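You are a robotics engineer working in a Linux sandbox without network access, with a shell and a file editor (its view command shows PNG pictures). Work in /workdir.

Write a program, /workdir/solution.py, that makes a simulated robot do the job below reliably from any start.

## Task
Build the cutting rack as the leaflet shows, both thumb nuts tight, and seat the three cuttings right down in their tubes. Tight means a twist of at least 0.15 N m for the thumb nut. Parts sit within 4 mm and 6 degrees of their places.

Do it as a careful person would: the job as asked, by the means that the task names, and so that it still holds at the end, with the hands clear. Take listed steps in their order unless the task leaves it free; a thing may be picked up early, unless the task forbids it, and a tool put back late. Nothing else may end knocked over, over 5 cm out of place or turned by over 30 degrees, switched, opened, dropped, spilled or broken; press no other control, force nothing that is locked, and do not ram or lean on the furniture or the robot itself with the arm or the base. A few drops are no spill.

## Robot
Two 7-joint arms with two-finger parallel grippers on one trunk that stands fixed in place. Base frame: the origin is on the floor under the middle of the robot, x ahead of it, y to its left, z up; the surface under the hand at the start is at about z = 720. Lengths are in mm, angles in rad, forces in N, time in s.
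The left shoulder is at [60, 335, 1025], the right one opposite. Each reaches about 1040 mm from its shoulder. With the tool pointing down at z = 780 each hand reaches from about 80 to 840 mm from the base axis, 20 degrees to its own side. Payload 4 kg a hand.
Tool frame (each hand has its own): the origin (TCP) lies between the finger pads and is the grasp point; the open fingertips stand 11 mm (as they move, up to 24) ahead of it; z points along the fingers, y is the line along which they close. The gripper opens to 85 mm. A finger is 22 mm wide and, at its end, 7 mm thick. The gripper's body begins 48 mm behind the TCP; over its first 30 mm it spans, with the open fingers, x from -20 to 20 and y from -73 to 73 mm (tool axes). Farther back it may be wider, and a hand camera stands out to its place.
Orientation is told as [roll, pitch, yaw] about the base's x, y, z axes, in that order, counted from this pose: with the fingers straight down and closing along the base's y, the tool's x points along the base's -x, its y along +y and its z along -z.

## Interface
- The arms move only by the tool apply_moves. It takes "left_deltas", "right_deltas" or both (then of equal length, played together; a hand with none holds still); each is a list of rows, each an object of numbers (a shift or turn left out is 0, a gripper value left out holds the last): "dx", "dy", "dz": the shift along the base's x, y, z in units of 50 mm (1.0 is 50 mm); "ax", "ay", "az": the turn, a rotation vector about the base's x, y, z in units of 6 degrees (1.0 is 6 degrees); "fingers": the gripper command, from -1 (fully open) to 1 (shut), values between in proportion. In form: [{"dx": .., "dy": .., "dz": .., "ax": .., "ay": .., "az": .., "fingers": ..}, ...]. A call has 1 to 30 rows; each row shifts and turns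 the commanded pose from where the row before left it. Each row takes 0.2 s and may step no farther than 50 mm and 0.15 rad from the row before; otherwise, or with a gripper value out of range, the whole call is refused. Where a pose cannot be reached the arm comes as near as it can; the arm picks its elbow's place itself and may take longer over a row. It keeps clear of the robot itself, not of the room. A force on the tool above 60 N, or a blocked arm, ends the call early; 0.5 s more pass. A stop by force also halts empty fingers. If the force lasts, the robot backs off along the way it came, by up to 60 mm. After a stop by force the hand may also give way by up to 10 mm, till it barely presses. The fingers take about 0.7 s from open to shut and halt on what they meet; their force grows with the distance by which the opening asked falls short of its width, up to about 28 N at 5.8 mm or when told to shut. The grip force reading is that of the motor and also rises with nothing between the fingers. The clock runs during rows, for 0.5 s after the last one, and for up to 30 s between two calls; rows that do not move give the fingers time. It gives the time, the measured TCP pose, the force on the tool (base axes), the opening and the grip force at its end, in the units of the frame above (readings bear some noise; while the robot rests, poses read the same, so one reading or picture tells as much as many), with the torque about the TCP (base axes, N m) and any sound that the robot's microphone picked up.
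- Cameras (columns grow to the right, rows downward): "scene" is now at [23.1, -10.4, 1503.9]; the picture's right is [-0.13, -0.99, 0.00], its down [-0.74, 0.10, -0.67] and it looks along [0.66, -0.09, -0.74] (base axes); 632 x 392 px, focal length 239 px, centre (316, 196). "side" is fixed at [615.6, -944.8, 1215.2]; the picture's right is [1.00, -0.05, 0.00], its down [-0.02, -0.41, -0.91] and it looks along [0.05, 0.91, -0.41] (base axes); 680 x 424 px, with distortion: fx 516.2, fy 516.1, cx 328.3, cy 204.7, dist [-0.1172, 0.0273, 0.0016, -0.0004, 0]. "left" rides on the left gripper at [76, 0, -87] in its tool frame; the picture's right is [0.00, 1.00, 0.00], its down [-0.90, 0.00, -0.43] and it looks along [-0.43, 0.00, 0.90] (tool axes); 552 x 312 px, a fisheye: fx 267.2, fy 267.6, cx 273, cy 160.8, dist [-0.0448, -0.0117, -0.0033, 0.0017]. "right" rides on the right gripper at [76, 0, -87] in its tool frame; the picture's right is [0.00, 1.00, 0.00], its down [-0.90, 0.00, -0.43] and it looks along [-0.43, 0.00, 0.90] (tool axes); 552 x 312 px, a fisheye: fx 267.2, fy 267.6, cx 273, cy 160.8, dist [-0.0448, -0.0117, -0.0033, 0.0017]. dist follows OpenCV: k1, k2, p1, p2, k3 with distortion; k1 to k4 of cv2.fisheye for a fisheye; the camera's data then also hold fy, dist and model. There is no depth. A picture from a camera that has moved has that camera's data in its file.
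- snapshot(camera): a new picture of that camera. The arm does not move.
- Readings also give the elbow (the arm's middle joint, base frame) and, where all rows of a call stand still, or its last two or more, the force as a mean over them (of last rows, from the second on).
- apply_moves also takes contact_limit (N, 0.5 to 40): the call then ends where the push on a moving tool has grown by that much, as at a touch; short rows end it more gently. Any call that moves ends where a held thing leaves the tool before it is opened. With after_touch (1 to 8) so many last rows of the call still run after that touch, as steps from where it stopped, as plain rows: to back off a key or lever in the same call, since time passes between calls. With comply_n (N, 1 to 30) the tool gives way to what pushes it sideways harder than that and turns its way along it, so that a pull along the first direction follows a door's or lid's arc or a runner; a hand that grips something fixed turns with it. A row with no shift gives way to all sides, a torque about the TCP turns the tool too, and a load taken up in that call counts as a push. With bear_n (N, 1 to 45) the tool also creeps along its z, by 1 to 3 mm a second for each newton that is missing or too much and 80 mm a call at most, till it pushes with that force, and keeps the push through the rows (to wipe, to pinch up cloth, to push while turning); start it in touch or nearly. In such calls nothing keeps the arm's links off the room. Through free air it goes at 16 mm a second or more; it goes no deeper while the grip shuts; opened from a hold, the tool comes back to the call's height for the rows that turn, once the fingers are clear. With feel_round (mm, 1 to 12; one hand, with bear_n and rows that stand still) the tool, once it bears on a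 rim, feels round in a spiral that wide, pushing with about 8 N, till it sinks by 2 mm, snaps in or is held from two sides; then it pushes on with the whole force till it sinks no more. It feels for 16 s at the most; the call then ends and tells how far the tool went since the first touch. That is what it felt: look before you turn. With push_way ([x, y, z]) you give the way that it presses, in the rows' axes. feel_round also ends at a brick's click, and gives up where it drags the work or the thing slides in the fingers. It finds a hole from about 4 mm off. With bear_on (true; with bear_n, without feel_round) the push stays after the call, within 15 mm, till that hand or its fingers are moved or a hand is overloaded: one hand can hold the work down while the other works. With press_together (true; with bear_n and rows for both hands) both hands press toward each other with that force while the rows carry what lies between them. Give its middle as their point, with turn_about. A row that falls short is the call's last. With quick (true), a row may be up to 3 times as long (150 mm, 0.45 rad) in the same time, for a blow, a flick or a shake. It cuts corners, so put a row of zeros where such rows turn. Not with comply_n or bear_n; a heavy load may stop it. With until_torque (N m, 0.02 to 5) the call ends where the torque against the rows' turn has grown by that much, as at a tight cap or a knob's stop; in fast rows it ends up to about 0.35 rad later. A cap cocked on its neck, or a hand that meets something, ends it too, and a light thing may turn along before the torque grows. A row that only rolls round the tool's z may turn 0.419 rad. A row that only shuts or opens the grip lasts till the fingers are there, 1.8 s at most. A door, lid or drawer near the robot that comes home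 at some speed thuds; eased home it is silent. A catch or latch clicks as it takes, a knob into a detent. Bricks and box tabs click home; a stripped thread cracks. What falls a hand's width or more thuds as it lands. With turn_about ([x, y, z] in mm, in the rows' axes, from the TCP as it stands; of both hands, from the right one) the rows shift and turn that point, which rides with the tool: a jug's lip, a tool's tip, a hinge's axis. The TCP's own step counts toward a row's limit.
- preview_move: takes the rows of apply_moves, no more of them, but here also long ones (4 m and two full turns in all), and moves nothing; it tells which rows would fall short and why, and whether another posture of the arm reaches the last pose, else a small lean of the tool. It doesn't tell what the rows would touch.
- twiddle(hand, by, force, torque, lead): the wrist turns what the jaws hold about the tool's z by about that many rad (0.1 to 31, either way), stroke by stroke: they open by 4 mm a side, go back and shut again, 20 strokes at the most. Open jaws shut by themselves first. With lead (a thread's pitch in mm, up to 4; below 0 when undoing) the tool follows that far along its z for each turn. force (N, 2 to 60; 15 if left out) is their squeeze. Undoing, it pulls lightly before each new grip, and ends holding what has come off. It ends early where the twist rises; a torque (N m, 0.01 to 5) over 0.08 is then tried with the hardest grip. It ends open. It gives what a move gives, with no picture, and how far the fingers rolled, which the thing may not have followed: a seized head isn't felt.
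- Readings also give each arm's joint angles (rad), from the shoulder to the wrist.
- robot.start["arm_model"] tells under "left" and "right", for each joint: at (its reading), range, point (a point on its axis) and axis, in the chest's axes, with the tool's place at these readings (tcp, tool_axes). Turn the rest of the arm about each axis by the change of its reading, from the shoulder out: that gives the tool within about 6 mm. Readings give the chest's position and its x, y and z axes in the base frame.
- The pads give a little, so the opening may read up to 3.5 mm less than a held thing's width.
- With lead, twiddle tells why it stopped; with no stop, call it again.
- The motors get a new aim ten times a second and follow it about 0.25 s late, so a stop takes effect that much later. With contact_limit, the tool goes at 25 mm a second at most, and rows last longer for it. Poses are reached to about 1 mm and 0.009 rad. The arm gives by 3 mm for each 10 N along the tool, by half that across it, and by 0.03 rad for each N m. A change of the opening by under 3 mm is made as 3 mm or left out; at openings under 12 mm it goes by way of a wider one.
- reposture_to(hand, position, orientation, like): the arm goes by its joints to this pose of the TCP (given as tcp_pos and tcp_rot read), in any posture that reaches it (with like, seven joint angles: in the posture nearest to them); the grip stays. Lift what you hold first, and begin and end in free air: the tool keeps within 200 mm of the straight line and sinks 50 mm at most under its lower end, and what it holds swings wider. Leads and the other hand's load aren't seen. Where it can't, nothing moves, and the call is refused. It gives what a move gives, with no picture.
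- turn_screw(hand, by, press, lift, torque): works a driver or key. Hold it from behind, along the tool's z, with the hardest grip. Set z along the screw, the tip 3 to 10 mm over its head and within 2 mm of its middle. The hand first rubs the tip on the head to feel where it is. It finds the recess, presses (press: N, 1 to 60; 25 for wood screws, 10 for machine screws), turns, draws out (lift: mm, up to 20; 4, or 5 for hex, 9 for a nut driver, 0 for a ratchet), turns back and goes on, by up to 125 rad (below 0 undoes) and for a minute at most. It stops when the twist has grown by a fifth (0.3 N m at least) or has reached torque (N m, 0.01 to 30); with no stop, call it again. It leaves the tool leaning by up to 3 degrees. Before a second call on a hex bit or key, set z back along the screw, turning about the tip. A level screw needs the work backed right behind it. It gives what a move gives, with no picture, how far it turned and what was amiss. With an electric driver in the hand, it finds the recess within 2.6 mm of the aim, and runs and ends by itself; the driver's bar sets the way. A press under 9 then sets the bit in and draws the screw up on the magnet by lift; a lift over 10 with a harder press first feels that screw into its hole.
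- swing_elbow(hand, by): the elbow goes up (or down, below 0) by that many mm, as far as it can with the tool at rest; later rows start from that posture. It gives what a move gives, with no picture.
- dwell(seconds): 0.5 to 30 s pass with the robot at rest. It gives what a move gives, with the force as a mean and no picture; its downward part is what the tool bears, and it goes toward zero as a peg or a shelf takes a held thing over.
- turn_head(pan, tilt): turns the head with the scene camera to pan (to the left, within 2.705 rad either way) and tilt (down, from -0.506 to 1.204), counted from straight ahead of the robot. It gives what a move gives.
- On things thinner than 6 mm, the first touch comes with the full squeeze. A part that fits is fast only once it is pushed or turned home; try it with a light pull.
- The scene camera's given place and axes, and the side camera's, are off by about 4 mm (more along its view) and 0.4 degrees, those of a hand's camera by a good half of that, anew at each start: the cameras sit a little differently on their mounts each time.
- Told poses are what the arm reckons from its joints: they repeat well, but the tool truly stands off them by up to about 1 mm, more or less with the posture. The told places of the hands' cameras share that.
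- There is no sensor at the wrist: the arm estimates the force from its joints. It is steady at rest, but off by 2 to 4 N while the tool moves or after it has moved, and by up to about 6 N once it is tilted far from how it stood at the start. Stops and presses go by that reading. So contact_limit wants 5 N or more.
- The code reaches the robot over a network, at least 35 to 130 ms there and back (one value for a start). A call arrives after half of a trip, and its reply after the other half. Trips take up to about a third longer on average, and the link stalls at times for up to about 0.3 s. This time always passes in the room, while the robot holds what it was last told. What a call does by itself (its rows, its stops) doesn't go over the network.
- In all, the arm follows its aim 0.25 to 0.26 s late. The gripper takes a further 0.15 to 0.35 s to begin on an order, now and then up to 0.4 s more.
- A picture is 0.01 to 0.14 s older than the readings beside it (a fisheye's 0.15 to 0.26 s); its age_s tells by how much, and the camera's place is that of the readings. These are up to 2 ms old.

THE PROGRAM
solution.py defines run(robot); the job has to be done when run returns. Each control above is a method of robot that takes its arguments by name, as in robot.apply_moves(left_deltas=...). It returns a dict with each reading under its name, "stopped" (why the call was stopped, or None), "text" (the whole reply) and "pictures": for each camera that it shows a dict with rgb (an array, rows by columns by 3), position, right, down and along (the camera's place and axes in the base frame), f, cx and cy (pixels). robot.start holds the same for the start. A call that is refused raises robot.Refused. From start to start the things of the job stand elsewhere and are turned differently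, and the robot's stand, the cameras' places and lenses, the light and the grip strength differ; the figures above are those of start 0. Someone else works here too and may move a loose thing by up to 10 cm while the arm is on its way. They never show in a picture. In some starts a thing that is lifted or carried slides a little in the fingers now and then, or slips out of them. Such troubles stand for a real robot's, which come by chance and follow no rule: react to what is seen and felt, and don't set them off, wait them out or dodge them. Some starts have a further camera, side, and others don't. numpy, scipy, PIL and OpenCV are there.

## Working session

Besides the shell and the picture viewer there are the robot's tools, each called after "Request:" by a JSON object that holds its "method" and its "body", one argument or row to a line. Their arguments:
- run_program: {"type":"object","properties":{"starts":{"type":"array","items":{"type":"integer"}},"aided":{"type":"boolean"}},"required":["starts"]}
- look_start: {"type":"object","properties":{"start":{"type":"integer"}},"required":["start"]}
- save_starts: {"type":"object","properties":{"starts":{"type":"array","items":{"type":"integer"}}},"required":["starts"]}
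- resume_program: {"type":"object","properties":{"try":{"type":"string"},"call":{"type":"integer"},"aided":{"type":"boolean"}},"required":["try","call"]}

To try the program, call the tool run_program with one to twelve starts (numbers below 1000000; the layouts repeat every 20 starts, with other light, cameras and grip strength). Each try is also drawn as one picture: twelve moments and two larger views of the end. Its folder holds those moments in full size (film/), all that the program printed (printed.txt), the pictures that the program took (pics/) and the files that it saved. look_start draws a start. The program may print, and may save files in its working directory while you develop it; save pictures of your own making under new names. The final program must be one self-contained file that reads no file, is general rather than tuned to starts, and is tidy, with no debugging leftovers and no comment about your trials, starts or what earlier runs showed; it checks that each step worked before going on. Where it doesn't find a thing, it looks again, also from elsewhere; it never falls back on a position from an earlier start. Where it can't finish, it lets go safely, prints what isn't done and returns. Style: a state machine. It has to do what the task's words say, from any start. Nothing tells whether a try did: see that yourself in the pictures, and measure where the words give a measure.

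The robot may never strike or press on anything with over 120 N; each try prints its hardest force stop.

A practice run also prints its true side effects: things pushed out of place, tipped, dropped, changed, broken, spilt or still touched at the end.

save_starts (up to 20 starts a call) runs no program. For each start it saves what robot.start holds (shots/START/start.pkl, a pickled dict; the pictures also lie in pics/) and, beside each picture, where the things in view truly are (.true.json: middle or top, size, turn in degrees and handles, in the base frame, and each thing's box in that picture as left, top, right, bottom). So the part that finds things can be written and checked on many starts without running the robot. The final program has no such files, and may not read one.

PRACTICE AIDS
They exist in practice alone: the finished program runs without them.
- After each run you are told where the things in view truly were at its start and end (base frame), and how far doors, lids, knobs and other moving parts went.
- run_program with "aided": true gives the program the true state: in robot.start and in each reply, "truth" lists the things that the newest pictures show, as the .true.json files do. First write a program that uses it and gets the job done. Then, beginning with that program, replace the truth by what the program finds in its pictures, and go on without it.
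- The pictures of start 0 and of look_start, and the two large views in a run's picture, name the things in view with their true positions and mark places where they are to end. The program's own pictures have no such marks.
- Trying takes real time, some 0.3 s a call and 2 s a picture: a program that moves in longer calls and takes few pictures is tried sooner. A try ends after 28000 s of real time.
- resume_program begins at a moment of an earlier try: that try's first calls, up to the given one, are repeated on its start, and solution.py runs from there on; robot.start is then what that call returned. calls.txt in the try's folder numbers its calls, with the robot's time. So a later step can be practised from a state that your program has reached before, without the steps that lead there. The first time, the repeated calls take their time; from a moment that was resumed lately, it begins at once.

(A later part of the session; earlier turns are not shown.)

```bash
cd /workdir && cat src/a_geometry.py src/b_kit.py src/d_hands.py
```

```text
"""Builds the cutting rack: uprights, rail, thumb nuts, tubes, cuttings.

Every thing is found by fitting the edges of a solid model of it to the hand
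cameras' pictures. A state machine takes each part through find, pick, align,
insert, fasten and verify, and goes back to finding it when a check fails.
Lengths are in mm, angles in rad, forces in N; poses are 4 x 4 matrices.
"""
from collections import Counter, namedtuple
from functools import lru_cache
from itertools import product

import cv2
import numpy as np
from scipy import ndimage
from scipy.spatial import ConvexHull
from scipy.spatial.transform import Rotation

X, Y, Z = np.eye(3)


# ------------------------------------------------------------------ geometry

def shift(x=0.0, y=0.0, z=0.0):
    pose = np.eye(4)
    pose[:3, 3] = x, y, z
    return pose


def turn(rotvec, about=(0.0, 0.0, 0.0)):
    pose = np.eye(4)
    pose[:3, :3] = Rotation.from_rotvec(np.array(rotvec, float)).as_matrix()
    pose[:3, 3] = about - pose[:3, :3] @ about
    return pose


def placed(pose, position):
    """The same orientation at another position."""
    moved = pose.copy()
    moved[:3, 3] = position
    return moved


def inverse(pose):
    back = np.eye(4)
    back[:3, :3] = pose[:3, :3].T
    back[:3, 3] = -pose[:3, 3] @ pose[:3, :3]
    return back


def apply(pose, points):
    return np.asarray(points, float) @ pose[:3, :3].T + pose[:3, 3]


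def apply_each(poses, points):
    return points @ np.swapaxes(poses[..., :3, :3], -1, -2) + poses[..., None, :3, 3]


def norm(vectors):
    return np.linalg.norm(vectors, axis=-1)


def unit(vectors):
    return vectors / np.maximum(norm(vectors), 1e-9)[..., None]


def rotation_between(start, end):
    return Rotation.from_matrix(end[:3, :3] @ start[:3, :3].T).as_rotvec()


def swing(start, end):
    """The shortest rotation vector that takes one direction to another."""
    axis = np.cross(start, end)
    return unit(axis) * np.arctan2(norm(axis), start @ end)


def tilt_of(pose):
    return float(np.arccos(np.clip(pose[2, 2], -1, 1)))


def heading(pose):
    return float(np.arctan2(pose[1, 0], pose[0, 0]))


def nearest_angle(angle, reference):
    """The angle, give or take full turns, that lies nearest to the reference."""
    return reference + (angle - reference + np.pi) % (2 * np.pi) - np.pi


def lattice(spans, steps):
    """The points of a regular grid about the origin."""
    axes = [np.arange(-(span // step), span // step + 1) * step for span, step in zip(spans, steps)]
    return np.stack(np.meshgrid(*axes), -1).reshape(-1, len(axes))


def spread_out(points, count):
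    """So many of the points, each as far as can be from those before it."""
    chosen = points[:1]
    while len(chosen) < count:
        chosen = np.r_[chosen, [points[norm(points[:, None] - chosen).min(1).argmax()]]]
    return chosen


def circle(radius, x=0.0, y=0.0, z=0.0, sides=24):
    angle = (np.arange(sides) + 0.5) * 2 * np.pi / sides
    return np.c_[x + radius * np.cos(angle), y + radius * np.sin(angle), np.full(sides, z)]


def rectangle(half_x, half_y, x=0.0, y=0.0, z=0.0):
    return np.array([[1, 1, 0], [-1, 1, 0], [-1, -1, 0], [1, -1, 0]]) * [half_x, half_y, 0] + [x, y, z]


def box(half_x, half_y, low, high, x=0.0, y=0.0):
    return np.r_[rectangle(half_x, half_y, x, y, low), rectangle(half_x, half_y, x, y, high)]


def lathe(*profile, sides=24):
    """The corners of a turned body, from (radius, height) pairs."""
    return np.concatenate([circle(radius, z=z, sides=sides) for radius, z in profile])


class Solid:
    """The convex hull of some corners, with its face planes and its edges."""

    def __init__(self, corners):
        self.corners = corners = np.asarray(corners, float)
        hull = ConvexHull(corners)
        planes = hull.equations
        self.planes = planes[np.unique(np.round(planes, 4) + 0.0, axis=0, return_index=True)[1]]
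        self.centre = corners.mean(0)
        self.radius = norm(corners - self.centre).max()
        self.edges = [(*corners[np.delete(triangle, k)], planes[i, :3], planes[j, :3])
                      for i, triangle in enumerate(hull.simplices)
                      for k, j in enumerate(hull.neighbors[i])
                      if i < j and planes[i, :3] @ planes[j, :3] < 0.9999]

    def distance(self, points):
        """A lower bound of the points' distance; negative inside."""
        return (points @ self.planes[:, :3].T + self.planes[:, 3]).max(-1)

    def hides(self, eye, points, margin):
        """Which sight lines pass through the solid grown by the margin."""
        height = self.planes[:, :3] @ eye + self.planes[:, 3] - margin
        rate = (points - eye) @ self.planes[:, :3].T
        crossing = -height / np.where(np.abs(rate) < 1e-9, 1e-9, rate)
        enter = np.where(rate < -1e-9, crossing, 0.0).max(1)
        leave = np.where(rate < -1e-9, 1.0, crossing).min(1)
        return enter < np.minimum(leave, 1.0)


class Model:
    """A thing's shape: solids whose edges show, rims of holes, and vague bulk.

    A rim is a polygon that runs anticlockwise when seen from outside. Bulk
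    hides what is behind it and is in the way, but has no edges to go by.
    """

    def __init__(self, solids=(), rims=(), bulk=(), spacing=2.0):
        self.shape = list(solids), list(rims), list(bulk)
        shown = [Solid(corners) for corners in solids]
        self.solids = shown + [Solid(corners) for corners in bulk]
        self.corners = np.concatenate([solid.corners for solid in self.solids])
        self.low, self.high = self.corners.min(0), self.corners.max(0)
        self.centre = (self.low + self.high) / 2
        self.radius = norm(self.corners - self.centre).max()
        rows = [np.zeros((0, 13))]
        for solid in shown:
            samples = self.sample(solid.edges, spacing)
            for other in shown:
                if other is not solid:
                    samples = samples[other.distance(samples[:, :3]) > 0.05]
            rows.append(samples)
        for rim in rims:
            outward = unit(np.cross(rim[1] - rim[0], rim[2] - rim[1]))
            sides = zip(rim, np.roll(rim, -1, 0))
            rows.append(self.sample([(a, b, outward, outward) for a, b in sides], spacing))
        rows = np.concatenate(rows)
        self.points, self.tangents, self.faces_a, self.faces_b = np.split(rows[:, :12], 4, 1)
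        self.lengths = rows[:, 12]
        bend = (self.faces_a * self.faces_b).sum(1)
        self.crease = (bend < 0.75) | (bend > 0.9999)

    @staticmethod
    def sample(edges, spacing):
        rows = []
        for a, b, face_a, face_b in edges:
            count = max(1, round(norm(b - a) / spacing))
            share = (np.arange(count)[:, None] + 0.5) / count
            common = np.r_[unit(b - a), face_a, face_b, norm(b - a) / count]
            rows.append(np.c_[a + share * (b - a), np.tile(common, (count, 1))])
        return np.concatenate(rows)

    @classmethod
    def joined(cls, members):
        """One rigid model from (model, pose) pairs."""
        return cls(*([apply(pose, corners) for model, pose in members for corners in model.shape[k]]
                     for k in range(3)))

    def cloud(self, pose):
        """Points that outline the model's volume at a pose."""
        return apply(pose, np.r_[self.corners, self.points[::3]])

    def distance(self, points):
        return np.min([solid.distance(points) for solid in self.solids], 0)

    def hides(self, eye, points, margin):
        hidden = np.zeros(len(points), bool)
        sight = points - eye
        for solid in self.solids:
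            share = np.clip(sight @ (solid.centre - eye) / (sight * sight).sum(1), 0, 1)
            close = norm(eye + share[:, None] * sight - solid.centre) < solid.radius + 2 * abs(margin)
            if close.any():
                hidden[close] |= solid.hides(eye, points[close], margin)
        return hidden

    def edges_seen_from(self, eye):
        """The edge samples that the eye sees as outline or crease."""
        sight = eye - self.points
        front_a = (sight * self.faces_a).sum(1) > 0
        front_b = (sight * self.faces_b).sum(1) > 0
        index = np.flatnonzero((front_a != front_b) | (front_a & self.crease))
        return index[~self.hides(eye, self.points[index], -0.1)]


class Vessel(Model):
    """A model with an open top, through which the rim of its floor shows."""

    def edges_seen_from(self, eye):
        floor = np.flatnonzero(self.distance(self.points) < -1)
        rim = self.points[floor]
        depth = self.high[2] - rim[0, 2]
        at_mouth = rim + (eye - rim) * depth / max(eye[2] - rim[0, 2], depth)
        return np.r_[super().edges_seen_from(eye), floor[norm(at_mouth[:, :2]) < norm(rim[0, :2]) - 0.7]]


# --------------------------------------------------------------- the gripper

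FULL_OPENING = 85.0
PLAYS = (28, 20, 14, 9)  # how much wider than a part the fingers open, as room allows
DOWN = np.diag([-1.0, 1.0, -1.0, 1.0])  # the tool pointing down, closing along y


def fingertip(opening):
    """How far the fingertips stand ahead of the TCP."""
    return float(np.interp(opening, [14, 24, 42, 55, 70, 85], [24.3, 23.9, 22, 19.6, 16, 11]))


def pad_outline(opening, y):
    edge = [(11, -37.4), (11, -3.2), (8.1, 0), (-8.1, 0), (-11, -3.2), (-11, -37.4)]
    return np.array([(x, y, fingertip(opening) + z) for x, z in edge])


def pad_marks(opening):
    """The outlines of the pads and of their pale side strips."""
    rims = []
    for side in (-1, 1):
        strip = [(1.7, -37.4), (6.6, -37.4), (6.6, -3.2), (1.7, -3.2)]
        rims.append(pad_outline(opening, side * opening / 2)[::side])
        rims.append(np.array([(11, side * (opening / 2 + y), fingertip(opening) + z) for y, z in strip])[::side])
    return Model(rims=rims, bulk=[box(10, 10, -70, -60)], spacing=1.5)


def finger_solids(opening):
    inner, tip = opening / 2, fingertip(opening)
    solids = []
    for side in (-1, 1):
        solids.append(np.r_[pad_outline(opening, side * inner), pad_outline(opening, side * (inner + 7))])
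        solids.append(box(8, 3, tip - 40, tip - 11, y=side * (inner + 10)))
        solids.append(np.r_[box(15, 11, tip - 50, tip - 38, y=side * (inner + 13)),
                            rectangle(20, 29, y=side * 44, z=-62)])
    return solids


@lru_cache(None)
def finger_shade(opening):
    """What the fingers cover in their own camera's picture, with a margin."""
    pads = [box(12, 4.6, fingertip(opening) - 38, fingertip(opening) + 0.8, y=side * (opening / 2 + 3.5))
            for side in (-1, 1)]
    return Model(bulk=finger_solids(opening) + pads)


HAND_BODY = Model([box(20, 73, -78, -48), lathe((43, -78), (47, -310), sides=16), box(28, 50, -115, -78, x=68)],
                  spacing=8)


@lru_cache(None)
def hand_cloud(opening):
    """Points that outline the hand and wrist, in the tool frame."""
    fingers = Model(finger_solids(opening), spacing=5)
    return np.r_[fingers.corners, fingers.points, HAND_BODY.points]


# ------------------------------------------------------------------- the kit

TABLE_HEIGHT = 720.0
BOARD_THICKNESS = 12.0
BASE_THICKNESS = 20.0
MORTISES = (-90.0, 90.0)
POCKETS = (46.0, 0.0, -46.0)  # from left to right
THREAD_PITCH = 1.0
NUT_TRAVEL = 6.0  # from resting on the stud to touching the rail
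TIGHT = 0.15  # N m

# Means and deviations of log(red / green), log(blue / green) and log(green), relative to the lit board.
COLOURS = {
    "board": ((-0.02, 0.01, -0.55), (0.06, 0.06, 0.5)),
    "bleached board": ((-0.22, 0.14, -0.18), (0.13, 0.09, 0.15)),
    "table": ((0.18, -0.09, -0.95), (0.07, 0.07, 0.33)),
    "dark wood": ((0.38, 0.12, -1.8), (0.14, 0.16, 0.65)),
    "oak": ((0.6, -0.43, -2.2), (0.14, 0.17, 0.6)),
    "lit oak": ((0.32, -0.3, -0.75), (0.08, 0.13, 0.25)),
    "brass": ((0.18, -0.85, -1.2), (0.16, 0.26, 0.75)),
    "glint": ((-0.38, 0.6, 0.05), (0.15, 0.25, 0.27)),
    "glass": ((-0.36, 0.13, -1.15), (0.14, 0.16, 0.38)),
    "lit glass": ((-0.58, 0.36, -0.68), (0.1, 0.12, 0.25)),
    "green leaf": ((-0.72, -1.0, -1.3), (0.13, 0.32, 0.75)),
    "green collar": ((-1.33, -1.2, -1.95), (0.24, 0.28, 0.5)),
    "pink leaf": ((0.53, 0.59, -1.85), (0.19, 0.16, 0.75)),
    "pink collar": ((1.28, 1.14, -2.65), (0.2, 0.2, 0.5)),
    "yellow leaf": ((-0.18, -1.3, -1.3), (0.14, 0.45, 0.75)),
    "yellow collar": ((0.12, -1.92, -1.4), (0.11, 0.4, 0.55)),
}

# The same two ratios for the cuttings as the leaflet prints them, relative to its paper.
INKS = {"green": (-0.8, -1.6), "pink": (1.6, 0.55), "yellow": (0.55, -2.05)}

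Grasp = namedtuple("Grasp", "pose width cost")


def grasps(point, closing, width, leans, depths, best_lean=0.0, cost=0.0, way=-Z):
    """Tool poses in a part's frame that close on a point of it.

    A lean turns the tool from the given way about the closing direction; a
    depth is how far the fingertips pass the point, the first being the best.
    """
    found = []
    for lean in leans:
        forward = apply(turn(closing * lean), way)
        for side in (1, -1):
            for rank, depth in enumerate(depths):
                pose = shift(*(point + (depth - fingertip(width)) * forward))
                pose[:3, :3] = np.c_[np.cross(side * closing, forward), side * closing, forward]
                found.append(Grasp(pose, width, cost + 0.3 * rank + 0.5 * (abs(lean) - best_lean) ** 2))
    return found


class Kind:
    """One sort of part.

    turns: how many turns about its z leave it the same.
    holder, stand: what it is supplied in, and the height of its origin there.
    rests, props: the orientations in which it lies firm, and others in which it may land.
    holds, rescues: the grasps with which it is fitted, and others that only serve to move it.
    entry: how far above its seat it first meets the rack.
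    aside: how far it has to be held off its seat to let the camera see the rack.
    push: the force with which it is pressed home.
    snag: stopped higher than this above its seat, it is felt into place.
    tolerance: how far from its seat it may seem to be: sideways, upward and in angle.
    leeway, leeway_held: the most that a fit may doubt a guessed pose, where a picture tells little.
    gains: the weights of brightness and of colour in finding its edges.
    least_support: the share of its edges that has to be found to count as seen.
    """

    def __init__(self, name, model, colours, turns, stand, holder=None, rests=(), props=(), holds=(), rescues=(),
                 entry=0.0, aside=0.0, push=15.0, snag=2.0, tolerance=(6, 3, 0.1), leeway=np.inf,
                 leeway_held=np.inf, gains=(1, 1), least_support=0.4):
        self.name, self.model, self.colours, self.turns = name, model, colours, turns
        self.stand, self.holder, self.entry, self.aside = stand, holder, entry, aside
        self.push, self.snag, self.tolerance = push, snag, tolerance
        self.leeway, self.leeway_held, self.gains, self.least_support = leeway, leeway_held, gains, least_support
< truncated lines 370-409 >
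... [5, 3], best_lean=1.6)
             + grasps(52 * Z, X, 50, SIDEWAYS, [5, 3], best_lean=1.6)
             + grasps(71 * Z, X, 5.7, np.r_[FAN[::2], SIDEWAYS], [5, 3], best_lean=1.6, cost=1)
             + [grasp for x in (-15, 15) for way in (Y, -Y)
                for grasp in grasps(22 * Z + x * X, Z, 72, [-0.3, 0, 0.3], [5, 3], cost=0.5, way=way)]),
    entry=14.0)

RAIL = Kind(
    "rail",
    Model([box(21, 106.3, 0, 10)],
          [circle(radius, y=y, z=z)[::way] for z, way in ((10, 1), (0, -1))
           for radius, places in ((13, POCKETS), (3.75, MORTISES)) for y in places]),
    ["dark wood"], turns=2, stand=12.0,
    holder=Model([box(23, 5, 0, 12, y=y) for y in (-68, 68)]),
    rests=[0 * Z], props=[0.37 * X, 0.7 * Y, np.pi / 2 * Y],
    holds=([Grasp(turn(cant * Y, 5 * Z) @ grasp.pose, 42.5, grasp.cost + 100 * cant ** 4)
            for cant in (-0.3, -0.22, -0.11, 0, 0.11, 0.22, 0.3) for y in (-23, 0, 23)
            for grasp in grasps(5 * Z + y * Y, X, 42.5, FAN[10:-10], [9, 7, 5, 3.5], cost=abs(y) / 200)]
           + [grasp for way in (X, -X) for y in (-23, 23)
              for grasp in grasps(5 * Z + y * Y - 21 * way, Z, 10, FAN[10:-10:2], [22, 16], cost=2, way=way)]),
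    rescues=[grasp for y in (-90, -60, 60, 90)
             for grasp in grasps(5 * Z + y * Y, X, 42.5, FAN[8:-8:2], [7, 3.5], cost=abs(y) / 100)],
    entry=19.0, aside=75.0, snag=np.inf)

NUT = Kind(
    "thumb nut",
    Model([lathe((6.8, 0), (6.8, 5), sides=16), lathe((11, 5), (12.2, 5.25), (12.2, 13.5), (11.3, 15))],
          [circle(3.3, z=15, sides=12), circle(3.3, sides=12)[::-1]]),
    ["brass", "glint"], turns=24, stand=0.0,
    rests=[0 * Z, np.pi / 2 * Y], props=[0.8 * Y, np.pi * Y],
    holds=grasps(10 * Z, Y, 24, np.r_[-3.1:-0.15:0.1, -0.15:0.16:0.05, 0.2:3.15:0.1], [6.5, 4]),
    rescues=grasps(6 * Z, Y, 24, np.r_[-3.1:-1.9:0.1, 2:3.15:0.1], [5, 3.5], best_lean=2.4),
    entry=3.0, aside=35.0, snag=-np.inf, tolerance=(7, 10, np.pi),
    leeway=(9, 9, 0.8, 0.015, 0.015, 0.05), leeway_held=(9, 9, 0.8, 0.015, 0.015, 0.015))

TUBE = Kind(
    "tube",
    Vessel([lathe((10.5, 0), (12, 1.5), (12, 92))], [circle(10.2, z=92), circle(10.3, z=2)]),
    ["glass", "lit glass"], turns=24, stand=0.0,
    holder=Model([box(18.5, 18.5, 0, 22)]),
    rests=[np.pi / 2 * Y], props=[0 * Z, 0.35 * Y, 0.9 * Y],
    holds=grasps(87 * Z, Y, 24, FAN, [8, 5, 3], best_lean=0.3),
    rescues=[grasp for z in (20, 45, 70) for grasp in grasps(z * Z, Y, 24, SIDEWAYS, [6, 3], best_lean=1.6)],
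    entry=73.0, push=18.0, snag=30.0, leeway=(9, 9, 9, 0.012, 0.012, 0.05), gains=(0.5, 2), least_support=0.25)
MOUTH = circle(11.1, z=92, sides=48)  # the pale ring at a tube's open end
END_FOR_END = turn(np.pi * X, 46 * Z)


def cutting(colour):
    return Kind(
        colour + " cutting",
        Model([lathe((12.65, 0), (12.65, 13)), lathe((10, 0), (5.6, -19), sides=16), lathe((1.9, -19), (1.9, -44), sides=12)],
              bulk=[lathe((3, 13.5), (17, 27), (17, 40), (8, 47), sides=8)]),
        [colour + " leaf", colour + " collar"], turns=24, stand=47.0,
        holder=Model([box(16, 16, 0, 47)]),
        rests=[1.44 * Y], props=[0.9 * Y, 1.9 * Y],
        holds=grasps(13 * Z, Y, 25, [1.52, 1.57], [6.5], best_lean=1.55),
        rescues=grasps(6 * Z, Y, 25, SIDEWAYS, [6, 3], best_lean=1.6),
        entry=46.0, push=9.0, snag=3.0, gains=(0.6, 1))


CUTTINGS = {colour: cutting(colour) for colour in INKS}
SUPPLY = {UPRIGHT: 2, RAIL: 1, NUT: 2, TUBE: 3, **dict.fromkeys(CUTTINGS.values(), 1)}

Step = namedtuple("Step", "name kind seat")  # the seat is a position in the base's frame


def rack_after(steps):
    """The base with the parts of these steps, as one thing to look for."""
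    members = [(BASE.model, np.eye(4))] + [(step.kind.model, shift(*step.seat)) for step in steps]
    colours = {colour for step in steps for colour in step.kind.colours}
    return Kind("rack", Model.joined(members), colours | {*BASE.colours}, turns=2, stand=BASE.stand)


def assembly_steps(colours):
    """The leaflet's steps, given the cuttings' colours from left to right."""
    ends, places = list(zip(("right", "left"), MORTISES)), list(zip(("left", "middle", "right"), POCKETS))
    return ([Step(f"{end} upright", UPRIGHT, (0, y, 0)) for end, y in ends]
            + [Step("rail", RAIL, (0, 0, 58))]
            + [Step(f"{end} thumb nut", NUT, (0, y, 68)) for end, y in ends]
            + [Step(f"{place} tube", TUBE, (0, y, -5)) for place, y in places]
            + [Step(f"{colour} cutting", CUTTINGS[colour], (0, y, 87)) for colour, y in zip(colours, POCKETS)])


# --------------------------------------------------------------------- hands

WRIST = 309.5  # from the TCP back to the middle of the wrist
LEAST_REACH, REACH = 300.0, 728.0  # from the shoulder to the middle of the wrist
LOW_ELBOW = 960.0  # below this height the arm may meet the furniture round the table
LANE = 530.0  # and so may a low wrist that is farther than this to either side

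# Where the left hand waits, the right one's pose being mirrored: place, forward lean, yaw and joint angles.
Station = namedtuple("Station", "place lean yaw joints")
PARKED = Station((450, 390, 1000), 0.0, 2.6, (-0.7, 0.5, -0.9, 1.6, 0.4, 1.3, 0.0))
LEVEL = Station((700, 230, 1000), 1.5, np.pi, (0.3, 0.8, 0.0, 2.2, 0.0, -1.45, 0.0))  # the wrist bent upward


class Setback(Exception):
    """A check has failed."""


def tool_pose(position, lean, yaw):
    """The tool pointing down, turned about the vertical, then leaned by a rotation vector."""
    return shift(*position) @ turn(lean) @ turn(yaw * Z) @ DOWN


def yaw_of(tool):
    return np.arctan2(-tool[..., 1, 0] - tool[..., 0, 1], tool[..., 1, 1] - tool[..., 0, 0])


def station_for(tool):
    return LEVEL if tool[2, 2] > -0.3 else PARKED


def rows_through(poses, stride, spin=0.145):
    """The rows of apply_moves that lead from the first pose through the others."""
    rows = []
    for start, end in zip(poses, poses[1:]):
        step, rotation = (end - start)[:3, 3], rotation_between(start, end)
        count = int(max(norm(step) / stride, norm(rotation) / spin)) + 1
        values = np.r_[step / 50, rotation / np.radians(6)] / count
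        rows += [dict(zip(("dx", "dy", "dz", "ax", "ay", "az"), map(float, values))) for _ in range(count)]
    return rows


class Hand:
    """One arm with its gripper and its camera."""

    def __init__(self, robot, name):
        self.robot, self.name = robot, name
        self.side = 1 if name == "left" else -1
        self.middle_yaw = 2.6 * self.side  # here the last joint is in the middle of its range
        self.shoulder = np.array([60, 330 * self.side, 0]) + robot.start["chest position"]
        self.ruled_out = []  # poses that the arm has failed to reach, or to grip in
        self.take_readings(robot.start)
        self.told_mount = inverse(self.pose) @ camera_pose(robot.start["pictures"][name])
        self.mount, self.mount_support = self.told_mount, 0.0

    def take_readings(self, reply):
        self.pose = shift(*reply[self.name + "_tcp_pos"])
        self.pose[:3, :3] = Rotation.from_euler("xyz", reply[self.name + "_tcp_rot"]).as_matrix() @ DOWN[:3, :3]
        self.opening = reply[self.name + "_gripper_width"]
        self.holding = self.opening > 1.5 and reply[self.name + "_grip_force"] > 12
        self.joints = np.array(reply[self.name + "_joint angles"])
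        self.torque = np.array(reply[self.name + "_torque"])
        self.elbow_height = reply[self.name + "_elbow"][2]

    def call(self, control, **arguments):
        try:
            reply = getattr(self.robot, control)(**arguments)
        except self.robot.Refused as refusal:
            raise Setback(f"the robot refused {control}: {refusal}")
        self.take_readings(reply)
        return reply

    def play(self, rows, **options):
        """Plays rows; tells why they were stopped, if they were."""
        was_holding = self.holding
        stopped = self.call("apply_moves", **{self.name + "_deltas": rows}, **options)["stopped"]
        if was_holding and not self.holding and "fingers" not in rows[0]:
            raise Setback("the part slipped out of the fingers")
        return stopped

    def follow(self, poses, stride, batch=30, **options):
        """Plays the rows through some poses, raising the elbow between batches if it has sunk."""
        rows = rows_through([self.pose, *poses], stride) + [{}]
        for first in range(0, len(rows), batch):
            if first and self.elbow_height < LOW_ELBOW:
                self.call("swing_elbow", hand=self.name, by=LOW_ELBOW + 40 - self.elbow_height)
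            stopped = self.play(rows[first:first + batch], **options)
            if stopped:
                return stopped
        return None

    def move(self, poses, stride=40.0, exact=True):
        """Moves through free air, with a second go at the last pose if the first one misses it."""
        low = min(apply(pose, -WRIST * Z)[2] for pose in poses) < LOW_ELBOW
        for path in (poses, poses[-1:]):
            stopped = self.follow(path, stride, batch=5 if low else 30)
            miss, skew = norm((self.pose - poses[-1])[:3, 3]), norm(rotation_between(self.pose, poses[-1]))
            if not stopped and (miss < 6 and skew < 0.05 or not exact):
                return
            if stopped or miss > 25 or skew > 0.2:
                break
        self.ruled_out.append(poses[-1])
        raise Setback(stopped or "the arm fell short")

    def creep(self, *poses, force=7.0):
        """Moves slowly through the poses until the tool meets that force."""
        self.follow(poses, 3.0, contact_limit=force)

    def feel_down(self):
        """Presses down lightly and circles until the held part sinks in."""
        self.play([{}, {}], bear_n=8, feel_round=3, push_way=[0, 0, -1])

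    def wipe(self, way):
        """Drags the fingertips along under a light push."""
        self.play(rows_through([self.pose, shift(*way) @ self.pose], 4.0), bear_n=7)

    def tighten(self, tool):
        """Makes slow clockwise strokes with the hardest grip; tells the greatest twist that they met.

        The twist is what letting go takes off the wrist. The strokes differ in length, as the pads hold better
        on some of a nut's facets, and end once two of them were clearly tight or all of them loose.
        """
        opening, twists = self.opening, [0.0]
        for stroke in range(30):
            self.set_fingers(0)
            end = self.pose @ turn((0.5 + 0.15 * stroke % 0.4) * Z)
            self.play(rows_through([self.pose, end], 5.0, spin=0.04), until_torque=2.2 * TIGHT)
            strained = self.torque
            self.set_fingers(opening)
            twists = sorted(twists + [(self.torque - strained) @ tool[:3, 2]])
            self.move([tool], 5)
            if twists[-2] > 1.4 * TIGHT or stroke > 6 and twists[-2] < 0.6 * TIGHT:
                break
        return twists[-1]

    def set_fingers(self, opening):
        if abs(opening - self.opening) > 2:
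            self.play([{"fingers": float(np.clip(1 - 2 * opening / FULL_OPENING, -1, 1))}])

    def pose_at(self, station):
        return tool_pose(np.multiply(station.place, [1, self.side, 1]), -station.lean * Y, station.yaw * self.side)

    def is_at(self, station):
        return norm((self.pose - self.pose_at(station))[:3, 3]) < 5

    def reposture(self, station):
        """Goes by the joints to a station, which also undoes any drift of the arm's posture."""
        pose = self.pose_at(station)
        angles = Rotation.from_matrix((pose @ DOWN)[:3, :3]).as_euler("xyz")
        self.call("reposture_to", hand=self.name, position=pose[:3, 3].tolist(),
                  orientation=angles.tolist(), like=list(station.joints))

    def look(self):
        picture = self.robot.snapshot(camera=self.name)["pictures"][self.name]
        if self.mount_support < 0.8 and self.opening > FULL_OPENING - 2:
            mount, support = true_mount(picture, self.told_mount, self.opening)
            if support > max(self.mount_support, 0.5):
                self.mount, self.mount_support = mount, support
        return View(picture, self.pose @ self.mount, [(finger_shade(round(self.opening)), self.pose)])

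    def glide(self, goals, stride=25.0):
        """Poses from here through the goals, turning the way that keeps the last joint in its range."""
        nears = [self.middle_yaw - self.side * self.joints[6]] + [self.middle_yaw] * len(goals)
        stops = [np.r_[pose[:3, 3], swing(-Z, pose[:3, 2]), nearest_angle(yaw_of(pose), near)]
                 for pose, near in zip([self.pose, *goals], nears)]
        poses = []
        for start, end in zip(stops, stops[1:]):
            change = end - start
            count = int(max(norm(change[:3]), 175 * (norm(change[3:6]) + abs(change[6]))) / stride) + 1
            poses += [tool_pose(values[:3], values[3:6], values[6]) for values in np.linspace(start, end, count + 1)]
        return poses

    def within_reach(self, pose):
        """The pose, moved level to or from the shoulder if it is too far or too near for the arm."""
        arm = pose[:3, 3] - WRIST * pose[:3, 2] - self.shoulder
        limits = np.sqrt(np.maximum(np.square([LEAST_REACH - 10, REACH + 2]) - arm[2] ** 2, 0))
        return shift(*(np.clip(norm(arm[:2]), *limits) - norm(arm[:2])) * unit(arm[:2])) @ pose

    def reaches(self, *goals):
        """Asks the robot whether the arm gets through these poses."""
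        rows = rows_through([self.within_reach(pose) for pose in self.glide(goals, stride=100)], 200, spin=1)
        return "every row is in reach" in self.robot.preview_move(**{self.name + "_deltas": rows})["text"]

    def strain(self, tools):
        """How awkward each tool pose is for the arm and its camera; infinite where it is out of the question."""
        position, forward = tools[..., :3, 3], tools[..., :3, 2]
        wrist = position - WRIST * forward
        stretch, off_centre = norm(wrist - self.shoulder), np.abs(wrist[..., 1]) * (wrist[..., 2] < LOW_ELBOW - 60)
        outward = unit((position - self.shoulder) * [1, 1, 0])
        ahead, aside = (forward * outward).sum(-1), np.cross(outward, forward)[..., 2]
        twist = np.abs(nearest_angle(yaw_of(tools) - self.middle_yaw, 0))
        sight = tools[..., 2, :3] @ unit(15 * Z - self.told_mount[:3, 3])
        cost = (np.abs(stretch - np.clip(stretch, 380, 690)) / 100 + 3 * np.minimum(ahead, 0) ** 2 + aside ** 2
                + np.maximum(off_centre + 80 - LANE, 0) / 100 + 0.05 * twist ** 2 + (1 + sight))
        possible = ((LEAST_REACH < stretch) & (stretch < REACH) & (off_centre < LANE)
                    & (ahead > -0.6) & (forward[..., 2] < 0.3) & (twist < 2.7))
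        for pose in self.ruled_out:
            possible &= (norm(position - pose[:3, 3]) > 60) | ((tools[..., :3, :3] * pose[:3, :3]).sum((-1, -2)) < 2.94)
        return np.where(possible, cost, np.inf)
```

```bash
cd /workdir && cat src/g_job.py
```

```text
# ------------------------------------------------------------------- the job

# Viewpoints: the TCP's place from the base or from a part, and the tool's forward lean.
SURVEYS = ([(-130, y, 210, 0.6) for y in (-250, 0, 250)],
           [(-40, y, 190, 0.5) for y in (-330, -110, 110, 300)],
           [(-190, y, 150, 0.7) for y in (-330, -110, 110, 300)])
CLOSE_VIEWPOINTS = [(-30, -90, 65, 0.6), (-100, 0, 50, 1.1), (-30, 90, 65, 0.6)]
LEAFLET_VIEWPOINTS = [(130, -40, 170, 1.35), (170, -90, 160, 1.3), (60, 0, 170, 1.5), (150, 90, 170, 1.35)]
RACK_VIEWPOINTS = [(-110, y, 200, 0.6) for y in (-70, 70)]
INSPECTION_VIEWPOINTS = [(-105, -45, 140, 1.3), (-90, 45, 160, 1.15)]

# How far a guessed pose may be off, usually and at worst: three shifts and three turns.
NEARBY = np.array([[3, 3, 1.5, 0.04, 0.04, 0.05], [9, 9, 1.5, 0.04, 0.04, 0.15]])
SEATED = np.array([[1.5, 1.5, 2, 0.03, 0.03, 0.03], [4.5, 4.5, 6, 0.09, 0.09, 0.09]])
IN_HAND = np.array([[2.5, 0.5, 2, 0.02, 0.09, 0.015], [5.5, 0.7, 5.5, 0.025, 0.35, 0.025]])
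IN_MORTISE = np.array([0.5, 0.5, 0.1, 0.005, 0.003, 0.01])

TRIES_PER_STEP = 12


def misfit(kind, pose, goal):
    """How far a part is from a goal pose: sideways, upward and in angle."""
    offset = apply(pose, kind.model.centre) - apply(goal, kind.model.centre)
    twist = 0 if kind.round else nearest_angle(2 * heading(inverse(goal) @ pose), 0) / 2
    return norm(offset[:2]), offset[2], np.hypot(norm(swing(pose[:3, 2], goal[:3, 2])), twist)


def sits_at(kind, pose, goal):
    return pose is not None and (np.abs(misfit(kind, pose, goal)) < kind.tolerance).all()


def deep_in(kind, pose, goal):
    """Whether a part is so far into its seat that drawing it out could lift the rack."""
    sideways, upward, _ = misfit(kind, pose, goal)
    return sideways < 10 and upward < kind.entry - 22


def tool_for(kind, held, tool, goal):
    """The tool pose nearest to the given one that brings the held part to a goal."""
    pose = tool @ held
    pose = turn(swing(pose[:3, 2], goal[:3, 2])) @ pose
    if not kind.round:
        pose = pose @ turn(-nearest_angle(2 * heading(inverse(goal) @ pose), 0) / 2 * Z)
    return placed(pose, goal[:3, 3]) @ inverse(held)


class Job:
    """The state machine. Each state is a method that returns the next state."""

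    def __init__(self, robot):
        self.hands = [Hand(robot, "right"), Hand(robot, "left")]
        self.hand = None  # the hand at work; the other one is parked
        self.scene = Scene()
        self.steps = []
        self.seated = {}  # step: its part
        self.tight = set()
        self.turned = Counter()  # step: how far its nut has been spun
        self.setbacks = Counter()
        self.searches = 0  # for the part that is lost
        self.step = self.part = self.plan = None
        self.held = None  # the carried part's pose in the tool frame
        self.goal = None  # where the carried part is to go

    def run(self):
        state = self.get_ready
        while state:
            try:
                state = state()
            except Setback as setback:
                state = self.recover(state, setback)
        self.report()

    # ---- moving

    def use(self, hand):
        if self.hand not in (None, hand):
            self.go_to(PARKED)
        self.hand = hand

    def load(self):
        """Points of the carried part in the tool frame, and what is in the way of it and of the hand."""
        if self.held is None:
            return np.zeros((0, 3)), self.scene.obstacles()
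        return self.part.kind.model.cloud(self.held), self.scene.obstacles(self.part)

    def route_to(self, goal):
        return route(self.hand, goal, *self.load())

    def go_to(self, station):
        hand = self.hand
        if not hand.is_at(station):
            if not hand.is_at(station_for(hand.pose)):
                hand.move(self.route_to(hand.pose_at(station_for(hand.pose))), exact=False)
            hand.reposture(station)

    def can_reach(self, *goals):
        """Whether the hand gets through some poses, if need be after a fresh start from a station."""
        hand, station = self.hand, station_for(goals[0])
        bent_down = station is LEVEL and self.held is None and hand.joints[5] > 0
        if not bent_down and hand.reaches(*goals):
            return True
        self.go_to(station)
        return hand.reaches(*goals)

    def travel(self, goal, exact=True):
        self.can_reach(goal)
        self.hand.move(self.route_to(goal), exact=exact)

    def back_off(self):
        self.hand.move([self.hand.within_reach(self.hand.pose @ shift(z=-STANDOFF))], 15)

    def let_go(self, width):
        hand = self.hand
        if self.held is not None:
            self.part.pose, self.held = hand.pose @ self.held, None
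        hand.set_fingers(roomy_opening(hand.pose, width, self.scene.obstacles(self.part)))
        self.back_off()

    def reach_in(self, tool):
        """Brings the open fingers from the standoff to a tool pose, stopping at any touch."""
        self.hand.move([self.hand.within_reach(tool @ shift(z=10 - STANDOFF))])
        for _ in range(2):
            self.hand.creep(tool)
            if norm((self.hand.pose - tool)[:3, 3]) < 2.5:
                return
        self.back_off()
        raise Setback("something is in the way of the fingers")

    # ---- seeing

    def look_from(self, viewpoint, anchor=None):
        """A view from beside an anchor, or the base, with the hand on that side unless a part is being carried."""
        if anchor is None:
            base = self.scene.base if self.scene.base is not None else shift(*WORK_AREA.mean(0) + [-30, 0, 30])
            position = anchor = apply(base, viewpoint[:3])
        else:
            position = anchor + viewpoint[:3]
        if self.held is None:
            self.use(self.hands[int(anchor[1] > 60)])
            self.hand.set_fingers(FULL_OPENING)
        tool = tool_pose(position, -viewpoint[3] * Y, np.pi)
        lift, = least_lifts(self.hand, [tool], *self.load())
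        self.travel(shift(z=lift) @ tool, exact=False)
        return self.hand.look()

    def look_over(self, viewpoints):
        return [self.look_from(point) for point in viewpoints[::-1 if self.hand is self.hands[1] else 1]]

    def sight_part(self, part, guesses, views, spreads, **options):
        """Locates a part near one of some guessed poses, or farther off if it fits clearly better there; else None."""
        kind, blockers, fits = part.kind, self.scene.obstacles(part), []
        for guess in guesses:
            for spread, bonus in zip(spreads, (0.08, 0)):
                pose, support = locate(kind.model, guess, views, spread, blockers, kind.gains, **options)
                fits.append((support + bonus, pose if support > kind.least_support else None))
        pose = max(fits, key=lambda fit: fit[0])[1]
        if pose is not None and kind is TUBE and part.strayed:
            for_it, against = (mouth_evidence(way, views[0], blockers) for way in (pose, pose @ END_FOR_END))
            if against > for_it + 0.05:
                return pose @ END_FOR_END
        return pose

    def sight_held(self, view):
        tool, spreads = self.hand.pose, [np.minimum(IN_HAND[0], self.part.kind.leeway_held), IN_HAND[1]]
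        return self.sight_part(self.part, [tool @ self.held], [view], spreads, axes=tool, pivot=apply(tool, 15 * Z))

    def sight_seated(self, part, guesses, views):
        return self.sight_part(part, guesses, views, [np.minimum(SEATED[0], part.kind.leeway), SEATED[1]])

    def sight_base(self, views, blockers=()):
        """The base's pose as the views show it, going by all the wooden parts of the rack; else None."""
        wood = [step for step in self.seated if step.kind in (UPRIGHT, RAIL)]
        blockers = [*blockers, *((step.kind.model, part.pose) for step, part in self.seated.items() if step not in wood)]
        pose, support = locate(rack_after(wood).model, self.scene.base, views, FIXED, blockers, pivot=self.scene.base[:3, 3])
        return pose if support > BASE.least_support else None

    def stud_offset(self, base, view, blockers):
        """How far the studs that the step's part goes over stand off their places, on average."""
        offsets = []
        for step, part in self.seated.items():
            if step.kind is UPRIGHT and abs(step.seat[1] - self.step.seat[1]) < 100:
                seat = self.seat_of(step, base)
                others = [item for item in self.scene.obstacles(part) if item[1] is not self.part.pose]
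                pose, _ = locate(UPRIGHT.model, seat, [view], IN_MORTISE, others + blockers, pivot=seat[:3, 3])
                offsets.append(apply(pose, 77 * Z) - apply(seat, 77 * Z))
        return np.mean(offsets, 0) * [1, 1, 0]

    def seat(self):
        return self.seat_of(self.step, self.scene.base)

    def seat_of(self, step, base):
        """Where a step's part goes; a nut that is not yet tight stands higher."""
        return base @ shift(*step.seat) @ shift(z=NUT_TRAVEL * (step.kind is NUT and step not in self.tight))

    # ---- states

    def get_ready(self):
        for hand in self.hands:
            hand.look()
            hand.reposture(PARKED)
        return self.survey

    def survey(self):
        """Looks for the base and the parts, from other places while something is missing."""
        for viewpoints in SURVEYS:
            views = self.look_over(viewpoints)
            if self.scene.base is None:
                self.scene.find_base(views)
            if self.scene.base is not None:
                self.scene.find_supplied(views)
            if not self.scene.missing():
                break
        if self.scene.base is None:
            raise Setback("the rack's base is not in sight")
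        return self.read_leaflet

    def read_leaflet(self):
        for viewpoint in LEAFLET_VIEWPOINTS:
            colours = colours_on_leaflet(self.look_from(viewpoint))
            if colours:
                self.steps = assembly_steps(colours)
                return self.choose
        raise Setback("the leaflet can't be read")

    def choose(self):
        """Takes up the first open step, with a lost part for it or else the nearest one."""
        self.step = next(iter(self.open_steps()), None)
        self.part = self.seated.get(self.step)
        if self.step is None:
            return self.inspect
        if self.part:
            return self.fasten
        spare = [part for part in self.scene.parts if part.kind is self.step.kind and part not in self.seated.values()]
        self.part = min(spare, key=lambda part: 0 if part.pose is None else norm((part.pose - self.seat())[:3, 3]))
        return self.seek if self.part.pose is None else self.plan_move

    def seek(self):
        """Looks over the table for a lost part, from other places after each failure."""
        part = self.part
        views = self.look_over(SURVEYS[self.searches % len(SURVEYS)])
        self.searches += 1
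        self.scene.follow_rack(views, rack_after(self.seated))
        guesses = [pose for pose in (self.seat(), part.home) if pose is not None]
        finds = self.scene.find_fallen(part.kind, views, part.last_seen, np.inf, guesses)
        if max(map(part.promise, finds), default=0) < LEAST_PROMISE:
            raise Setback("the part is not in sight")
        part.pose = max(finds, key=part.promise)[1]
        return self.study

    def study(self):
        """Makes out from close by how a part lies."""
        part, lead = self.part, self.part.pose
        centre = apply(lead, part.kind.model.centre)
        views = [self.look_from(point, centre) for point in CLOSE_VIEWPOINTS]
        part.pose = None
        finds = self.scene.find_fallen(part.kind, views, centre, part.kind.model.radius / 2 + 20, [lead])
        if not finds or finds[0][0] < LEAST_SCORE:
            part.false_leads.append(centre)
            raise Setback("a closer look does not show the part")
        part.pose, part.false_leads = finds[0][1], []
        return self.verify if sits_at(part.kind, part.pose, self.seat()) else self.plan_move

    def plan_move(self):
        """Plans to take the part to its seat or, failing that, to lay it down in a handier pose."""
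        part, kind, obstacles = self.part, self.part.kind, self.scene.obstacles(self.part)
        for _ in range(8):
            self.plan = plan = (
                plan_transfer(self.hands, kind, kind.holds, part.pose, self.seat(), obstacles)
                or plan_laying(self.hands, kind, part.pose, self.scene.free_spots(part), self.seat(), obstacles))
            if not plan:
                break
            self.use(plan.hand)
            if self.can_reach(plan.pick, plan.place):
                return self.approach
            plan.hand.ruled_out.append(plan.place if plan.hand.reaches(plan.pick) else plan.pick)
        return self.nudge

    def nudge(self):
        """Drags a part that can't be taken hold of toward the open."""
        part, pose = self.part, self.part.pose
        plan = plan_nudge(self.hands, part.kind, pose, self.scene.free_spots(part)[0], self.scene.obstacles(part))
        if plan:
            hand, tool, way = plan
            self.use(hand)
            hand.set_fingers(0)
            self.travel(shift(z=30) @ tool)
            hand.creep(shift(z=-6) @ tool)
            hand.wipe(way)
            hand.move([shift(z=40) @ hand.pose], 15)
        part.lose(pose)
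        raise Setback("there is no room to take hold of the part")

    def approach(self):
        """Stops short of the part and looks whether it is still where it was seen."""
        part, plan = self.part, self.plan
        self.hand.set_fingers(roomy_opening(plan.pick, plan.grasp.width, self.scene.obstacles(part)))
        self.travel(plan.pick @ shift(z=-STANDOFF))
        part.pose = self.sight_part(part, [plan.start], [self.hand.look()], np.minimum(NEARBY, part.kind.leeway))
        if part.pose is None:
            part.lose(plan.start)
            raise Setback("the part is not where it was seen")
        sideways, upward, angle = misfit(part.kind, part.pose, plan.start)
        if np.hypot(sideways, upward) > 5 or angle > 0.12:
            raise Setback("the part lies a little differently")
        return self.pick

    def pick(self):
        hand, part, plan = self.hand, self.part, self.plan
        grip = apply(inverse(plan.start) @ plan.pick, 15 * Z)
        before, after = apply(plan.start, grip), apply(part.pose, grip)
        self.reach_in(shift(*after - before) @ turn(rotation_between(plan.start, part.pose) * Z, before) @ plan.pick)
        hand.set_fingers(0)
        if not hand.holding or abs(hand.opening - plan.grasp.width) > 4:
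            width = hand.opening
            hand.ruled_out.append(plan.pick)
            self.let_go(plan.grasp.width)
            if part.strayed:
                part.lose(plan.start)
            raise Setback(f"the fingers shut at {width} mm")
        self.held, self.goal, self.searches = inverse(plan.pick) @ plan.start, plan.goal, 0
        if not sits_at(part.kind, plan.goal, self.seat()):
            return self.lay_down
        return self.insert if deep_in(part.kind, part.pose, plan.goal) else self.align

    def align(self):
        """Sees the held part and the rack in one picture and brings the part over its seat."""
        hand, kind = self.hand, self.part.kind
        tool = tool_for(kind, self.held, self.plan.place, self.goal)
        aside = kind.aside + 10 * (self.setbacks[self.step] % 3)
        for _ in range(3):
            self.travel(shift(-aside, 0, kind.entry + 22) @ tool)
            view = hand.look()
            pose = self.sight_held(view)
            base = None if pose is None else self.sight_base([view], [(kind.model, pose)])
            if base is None:
                raise Setback("the part and the rack can't both be made out")
            self.held, self.goal = inverse(hand.pose) @ pose, self.seat_of(self.step, base)
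            if kind in (RAIL, NUT):
                self.goal = shift(*self.stud_offset(base, view, [(kind.model, pose)])) @ self.goal
            before, tool = tool, tool_for(kind, self.held, tool, self.goal)
            if np.isinf(hand.strain(tool)) or room_at(tool, hand.opening, PLAYS[-1], self.scene.obstacles(self.part)) < -1:
                return self.put_back
            if norm(rotation_between(before, tool)) < 0.04:
                break
        hand.move([shift(z=kind.entry + height) @ tool for height in (22, 12)], 20)
        return self.insert

    def reorient(self):
        """Looks for the rack from higher up, with the part in hand."""
        self.scene.follow_rack(self.look_over(RACK_VIEWPOINTS), rack_after(self.seated))
        self.goal = self.seat()
        return self.align

    def insert(self):
        """Lowers the part by touch and lets go only once it is down, or too far in to be drawn out."""
        hand, kind = self.hand, self.part.kind
        tool = tool_for(kind, self.held, hand.pose, self.goal)
        over = shift(z=min(kind.entry + 3, (hand.pose - tool)[2, 3])) @ tool
        hand.creep(over, shift(z=-3) @ tool, force=kind.push)
        if (hand.pose - tool)[2, 3] > kind.snag:
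            hand.feel_down()
        pose = self.sight_held(hand.look())
        if pose is not None:
            self.held = inverse(hand.pose) @ pose
        pose = hand.pose @ self.held
        if not sits_at(kind, pose, self.goal) and not deep_in(kind, pose, self.goal):
            hand.move([shift(z=kind.entry + 12 - (hand.pose - tool)[2, 3]) @ hand.pose], 10)
            raise Setback("the part does not go in")
        self.let_go(hand.opening)
        return self.verify

    def verify(self):
        part, view = self.part, self.hand.look()
        base = self.sight_base([view], [(part.kind.model, part.pose)])
        seat = self.seat() if base is None else self.seat_of(self.step, base)
        part.pose = self.sight_seated(part, [seat, part.pose], [view])
        if not sits_at(part.kind, part.pose, seat):
            if part.pose is None or not deep_in(part.kind, part.pose, seat):
                part.lose(seat)
            raise Setback("the part does not sit in its place")
        self.seated[self.step] = part
        if part.kind is not NUT:
            part.pose = self.seat()
        for hand in self.hands:
            hand.ruled_out.clear()
        return self.choose

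    def fasten(self):
        """Spins the nut down the length of its thread, then tightens it."""
        nut = self.part
        hand, tool = plan_turning(self.hands, [*apply(nut.pose, 10 * Z)[:2], apply(self.scene.base, self.step.seat)[2] + 10])
        self.use(hand)
        hand.set_fingers(40)
        self.travel(tool @ shift(z=-STANDOFF))
        if not sits_at(NUT, self.sight_seated(nut, [nut.pose], [hand.look()]), nut.pose):
            del self.seated[self.step]
            nut.lose(nut.pose)
            raise Setback("the nut is not on its stud")
        self.reach_in(tool)
        for _ in range(5):
            reply = hand.call("twiddle", hand=hand.name, by=8, force=15, torque=1.6 * TIGHT, lead=THREAD_PITCH)
            self.turned[self.step] += reply["fingers rolled"]
            hand.move([tool], 5)
            if reply["stopped"]:
                break
        twist = hand.tighten(tool)
        hand.set_fingers(45)
        self.back_off()
        if twist < TIGHT:
            raise Setback(f"the nut has only stood up to {twist:.2f} N m")
        if self.turned[self.step] < 0.6 * 2 * np.pi * NUT_TRAVEL / THREAD_PITCH:
            raise Setback("the nut jams before it is down")
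        print(f"{self.step.name}: stands up to {twist:.2f} N m")
        self.tight.add(self.step)
        nut.pose = shift(z=-NUT_TRAVEL) @ nut.pose
        return self.choose

    def lay_down(self):
        """Sets the held part down by touch, outside the rack."""
        self.travel(shift(z=self.part.kind.stand + 25) @ self.plan.place)
        self.hand.creep(shift(z=-8) @ self.plan.place)
        self.let_go(self.hand.opening)
        return self.choose

    def put_back(self):
        """Finds a place for a part that can't be fitted as it is held: its holder, or a free spot."""
        hand, part, obstacles = self.hand, self.part, self.scene.obstacles(self.part)
        self.setbacks[self.step] += 1
        spots, grasp = self.scene.free_spots(part), Grasp(inverse(self.held), hand.opening, 0)
        for goal in [part.home] * (part.home is not None) + list(layings(part.kind, spots, obstacles)):
            tools, strains = stances(hand, part.kind, goal, [grasp], obstacles)
            _, tool = best_stance(tools[0], strains[0], grasp.width, obstacles)
            if tool is not None:
                break
        else:
            tool = placed(self.plan.pick, spots[0])
            tool = shift(z=spots[0][2] - apply(tool @ self.held, part.kind.skin)[:, 2].min()) @ tool
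        self.plan = self.plan._replace(place=tool)
        return self.lay_down

    def inspect(self):
        """Looks at the finished rack from the front; a cutting that has risen or tipped is seated anew."""
        views = [self.look_from(point) for point in INSPECTION_VIEWPOINTS]
        base = self.sight_base(views)
        for step, part in list(self.seated.items()):
            seat = self.seat_of(step, self.scene.base if base is None else base)
            pose = self.sight_seated(part, [seat], views)
            if step.kind in CUTTINGS.values() and not sits_at(step.kind, pose, seat):
                self.step = step
                part.lose(seat)
                del self.seated[step]
                raise Setback("the part no longer sits in its place")
        return self.retire

    def retire(self):
        if self.held is not None and self.hand.holding:
            self.put_back()()
        if self.hand:
            self.go_to(PARKED)
        return None

    # ---- when a check fails

    def recover(self, state, setback):
        print(f"{self.step.name if self.step else 'preparing'}: {setback}")
        self.setbacks[self.step] += 1
        if self.held is not None and not self.hand.holding:
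            self.part.lose(self.hand.pose @ self.held)
            self.held = None
        if self.step not in self.seated:
            self.tight.discard(self.step)
        if state == self.retire:
            return None
        if self.setbacks[self.step] >= TRIES_PER_STEP:
            return self.retire
        if self.held is not None:
            remedies = (self.put_back, self.align, self.reorient, self.align)
            return self.put_back if state == self.lay_down else remedies[self.setbacks[self.step] % 4]
        return self.choose if self.steps else self.survey

    def open_steps(self):
        return [step for step in self.steps if step not in (self.tight if step.kind is NUT else self.seated)]

    def report(self):
        if not self.steps:
            print("Not done: the whole job.")
        elif self.open_steps():
            print("Not done:", ", ".join(step.name for step in self.open_steps()) + ".")
        else:
            print("The rack is built, both nuts are tight and the cuttings are seated.")


def run(robot):
    Job(robot).run()
```

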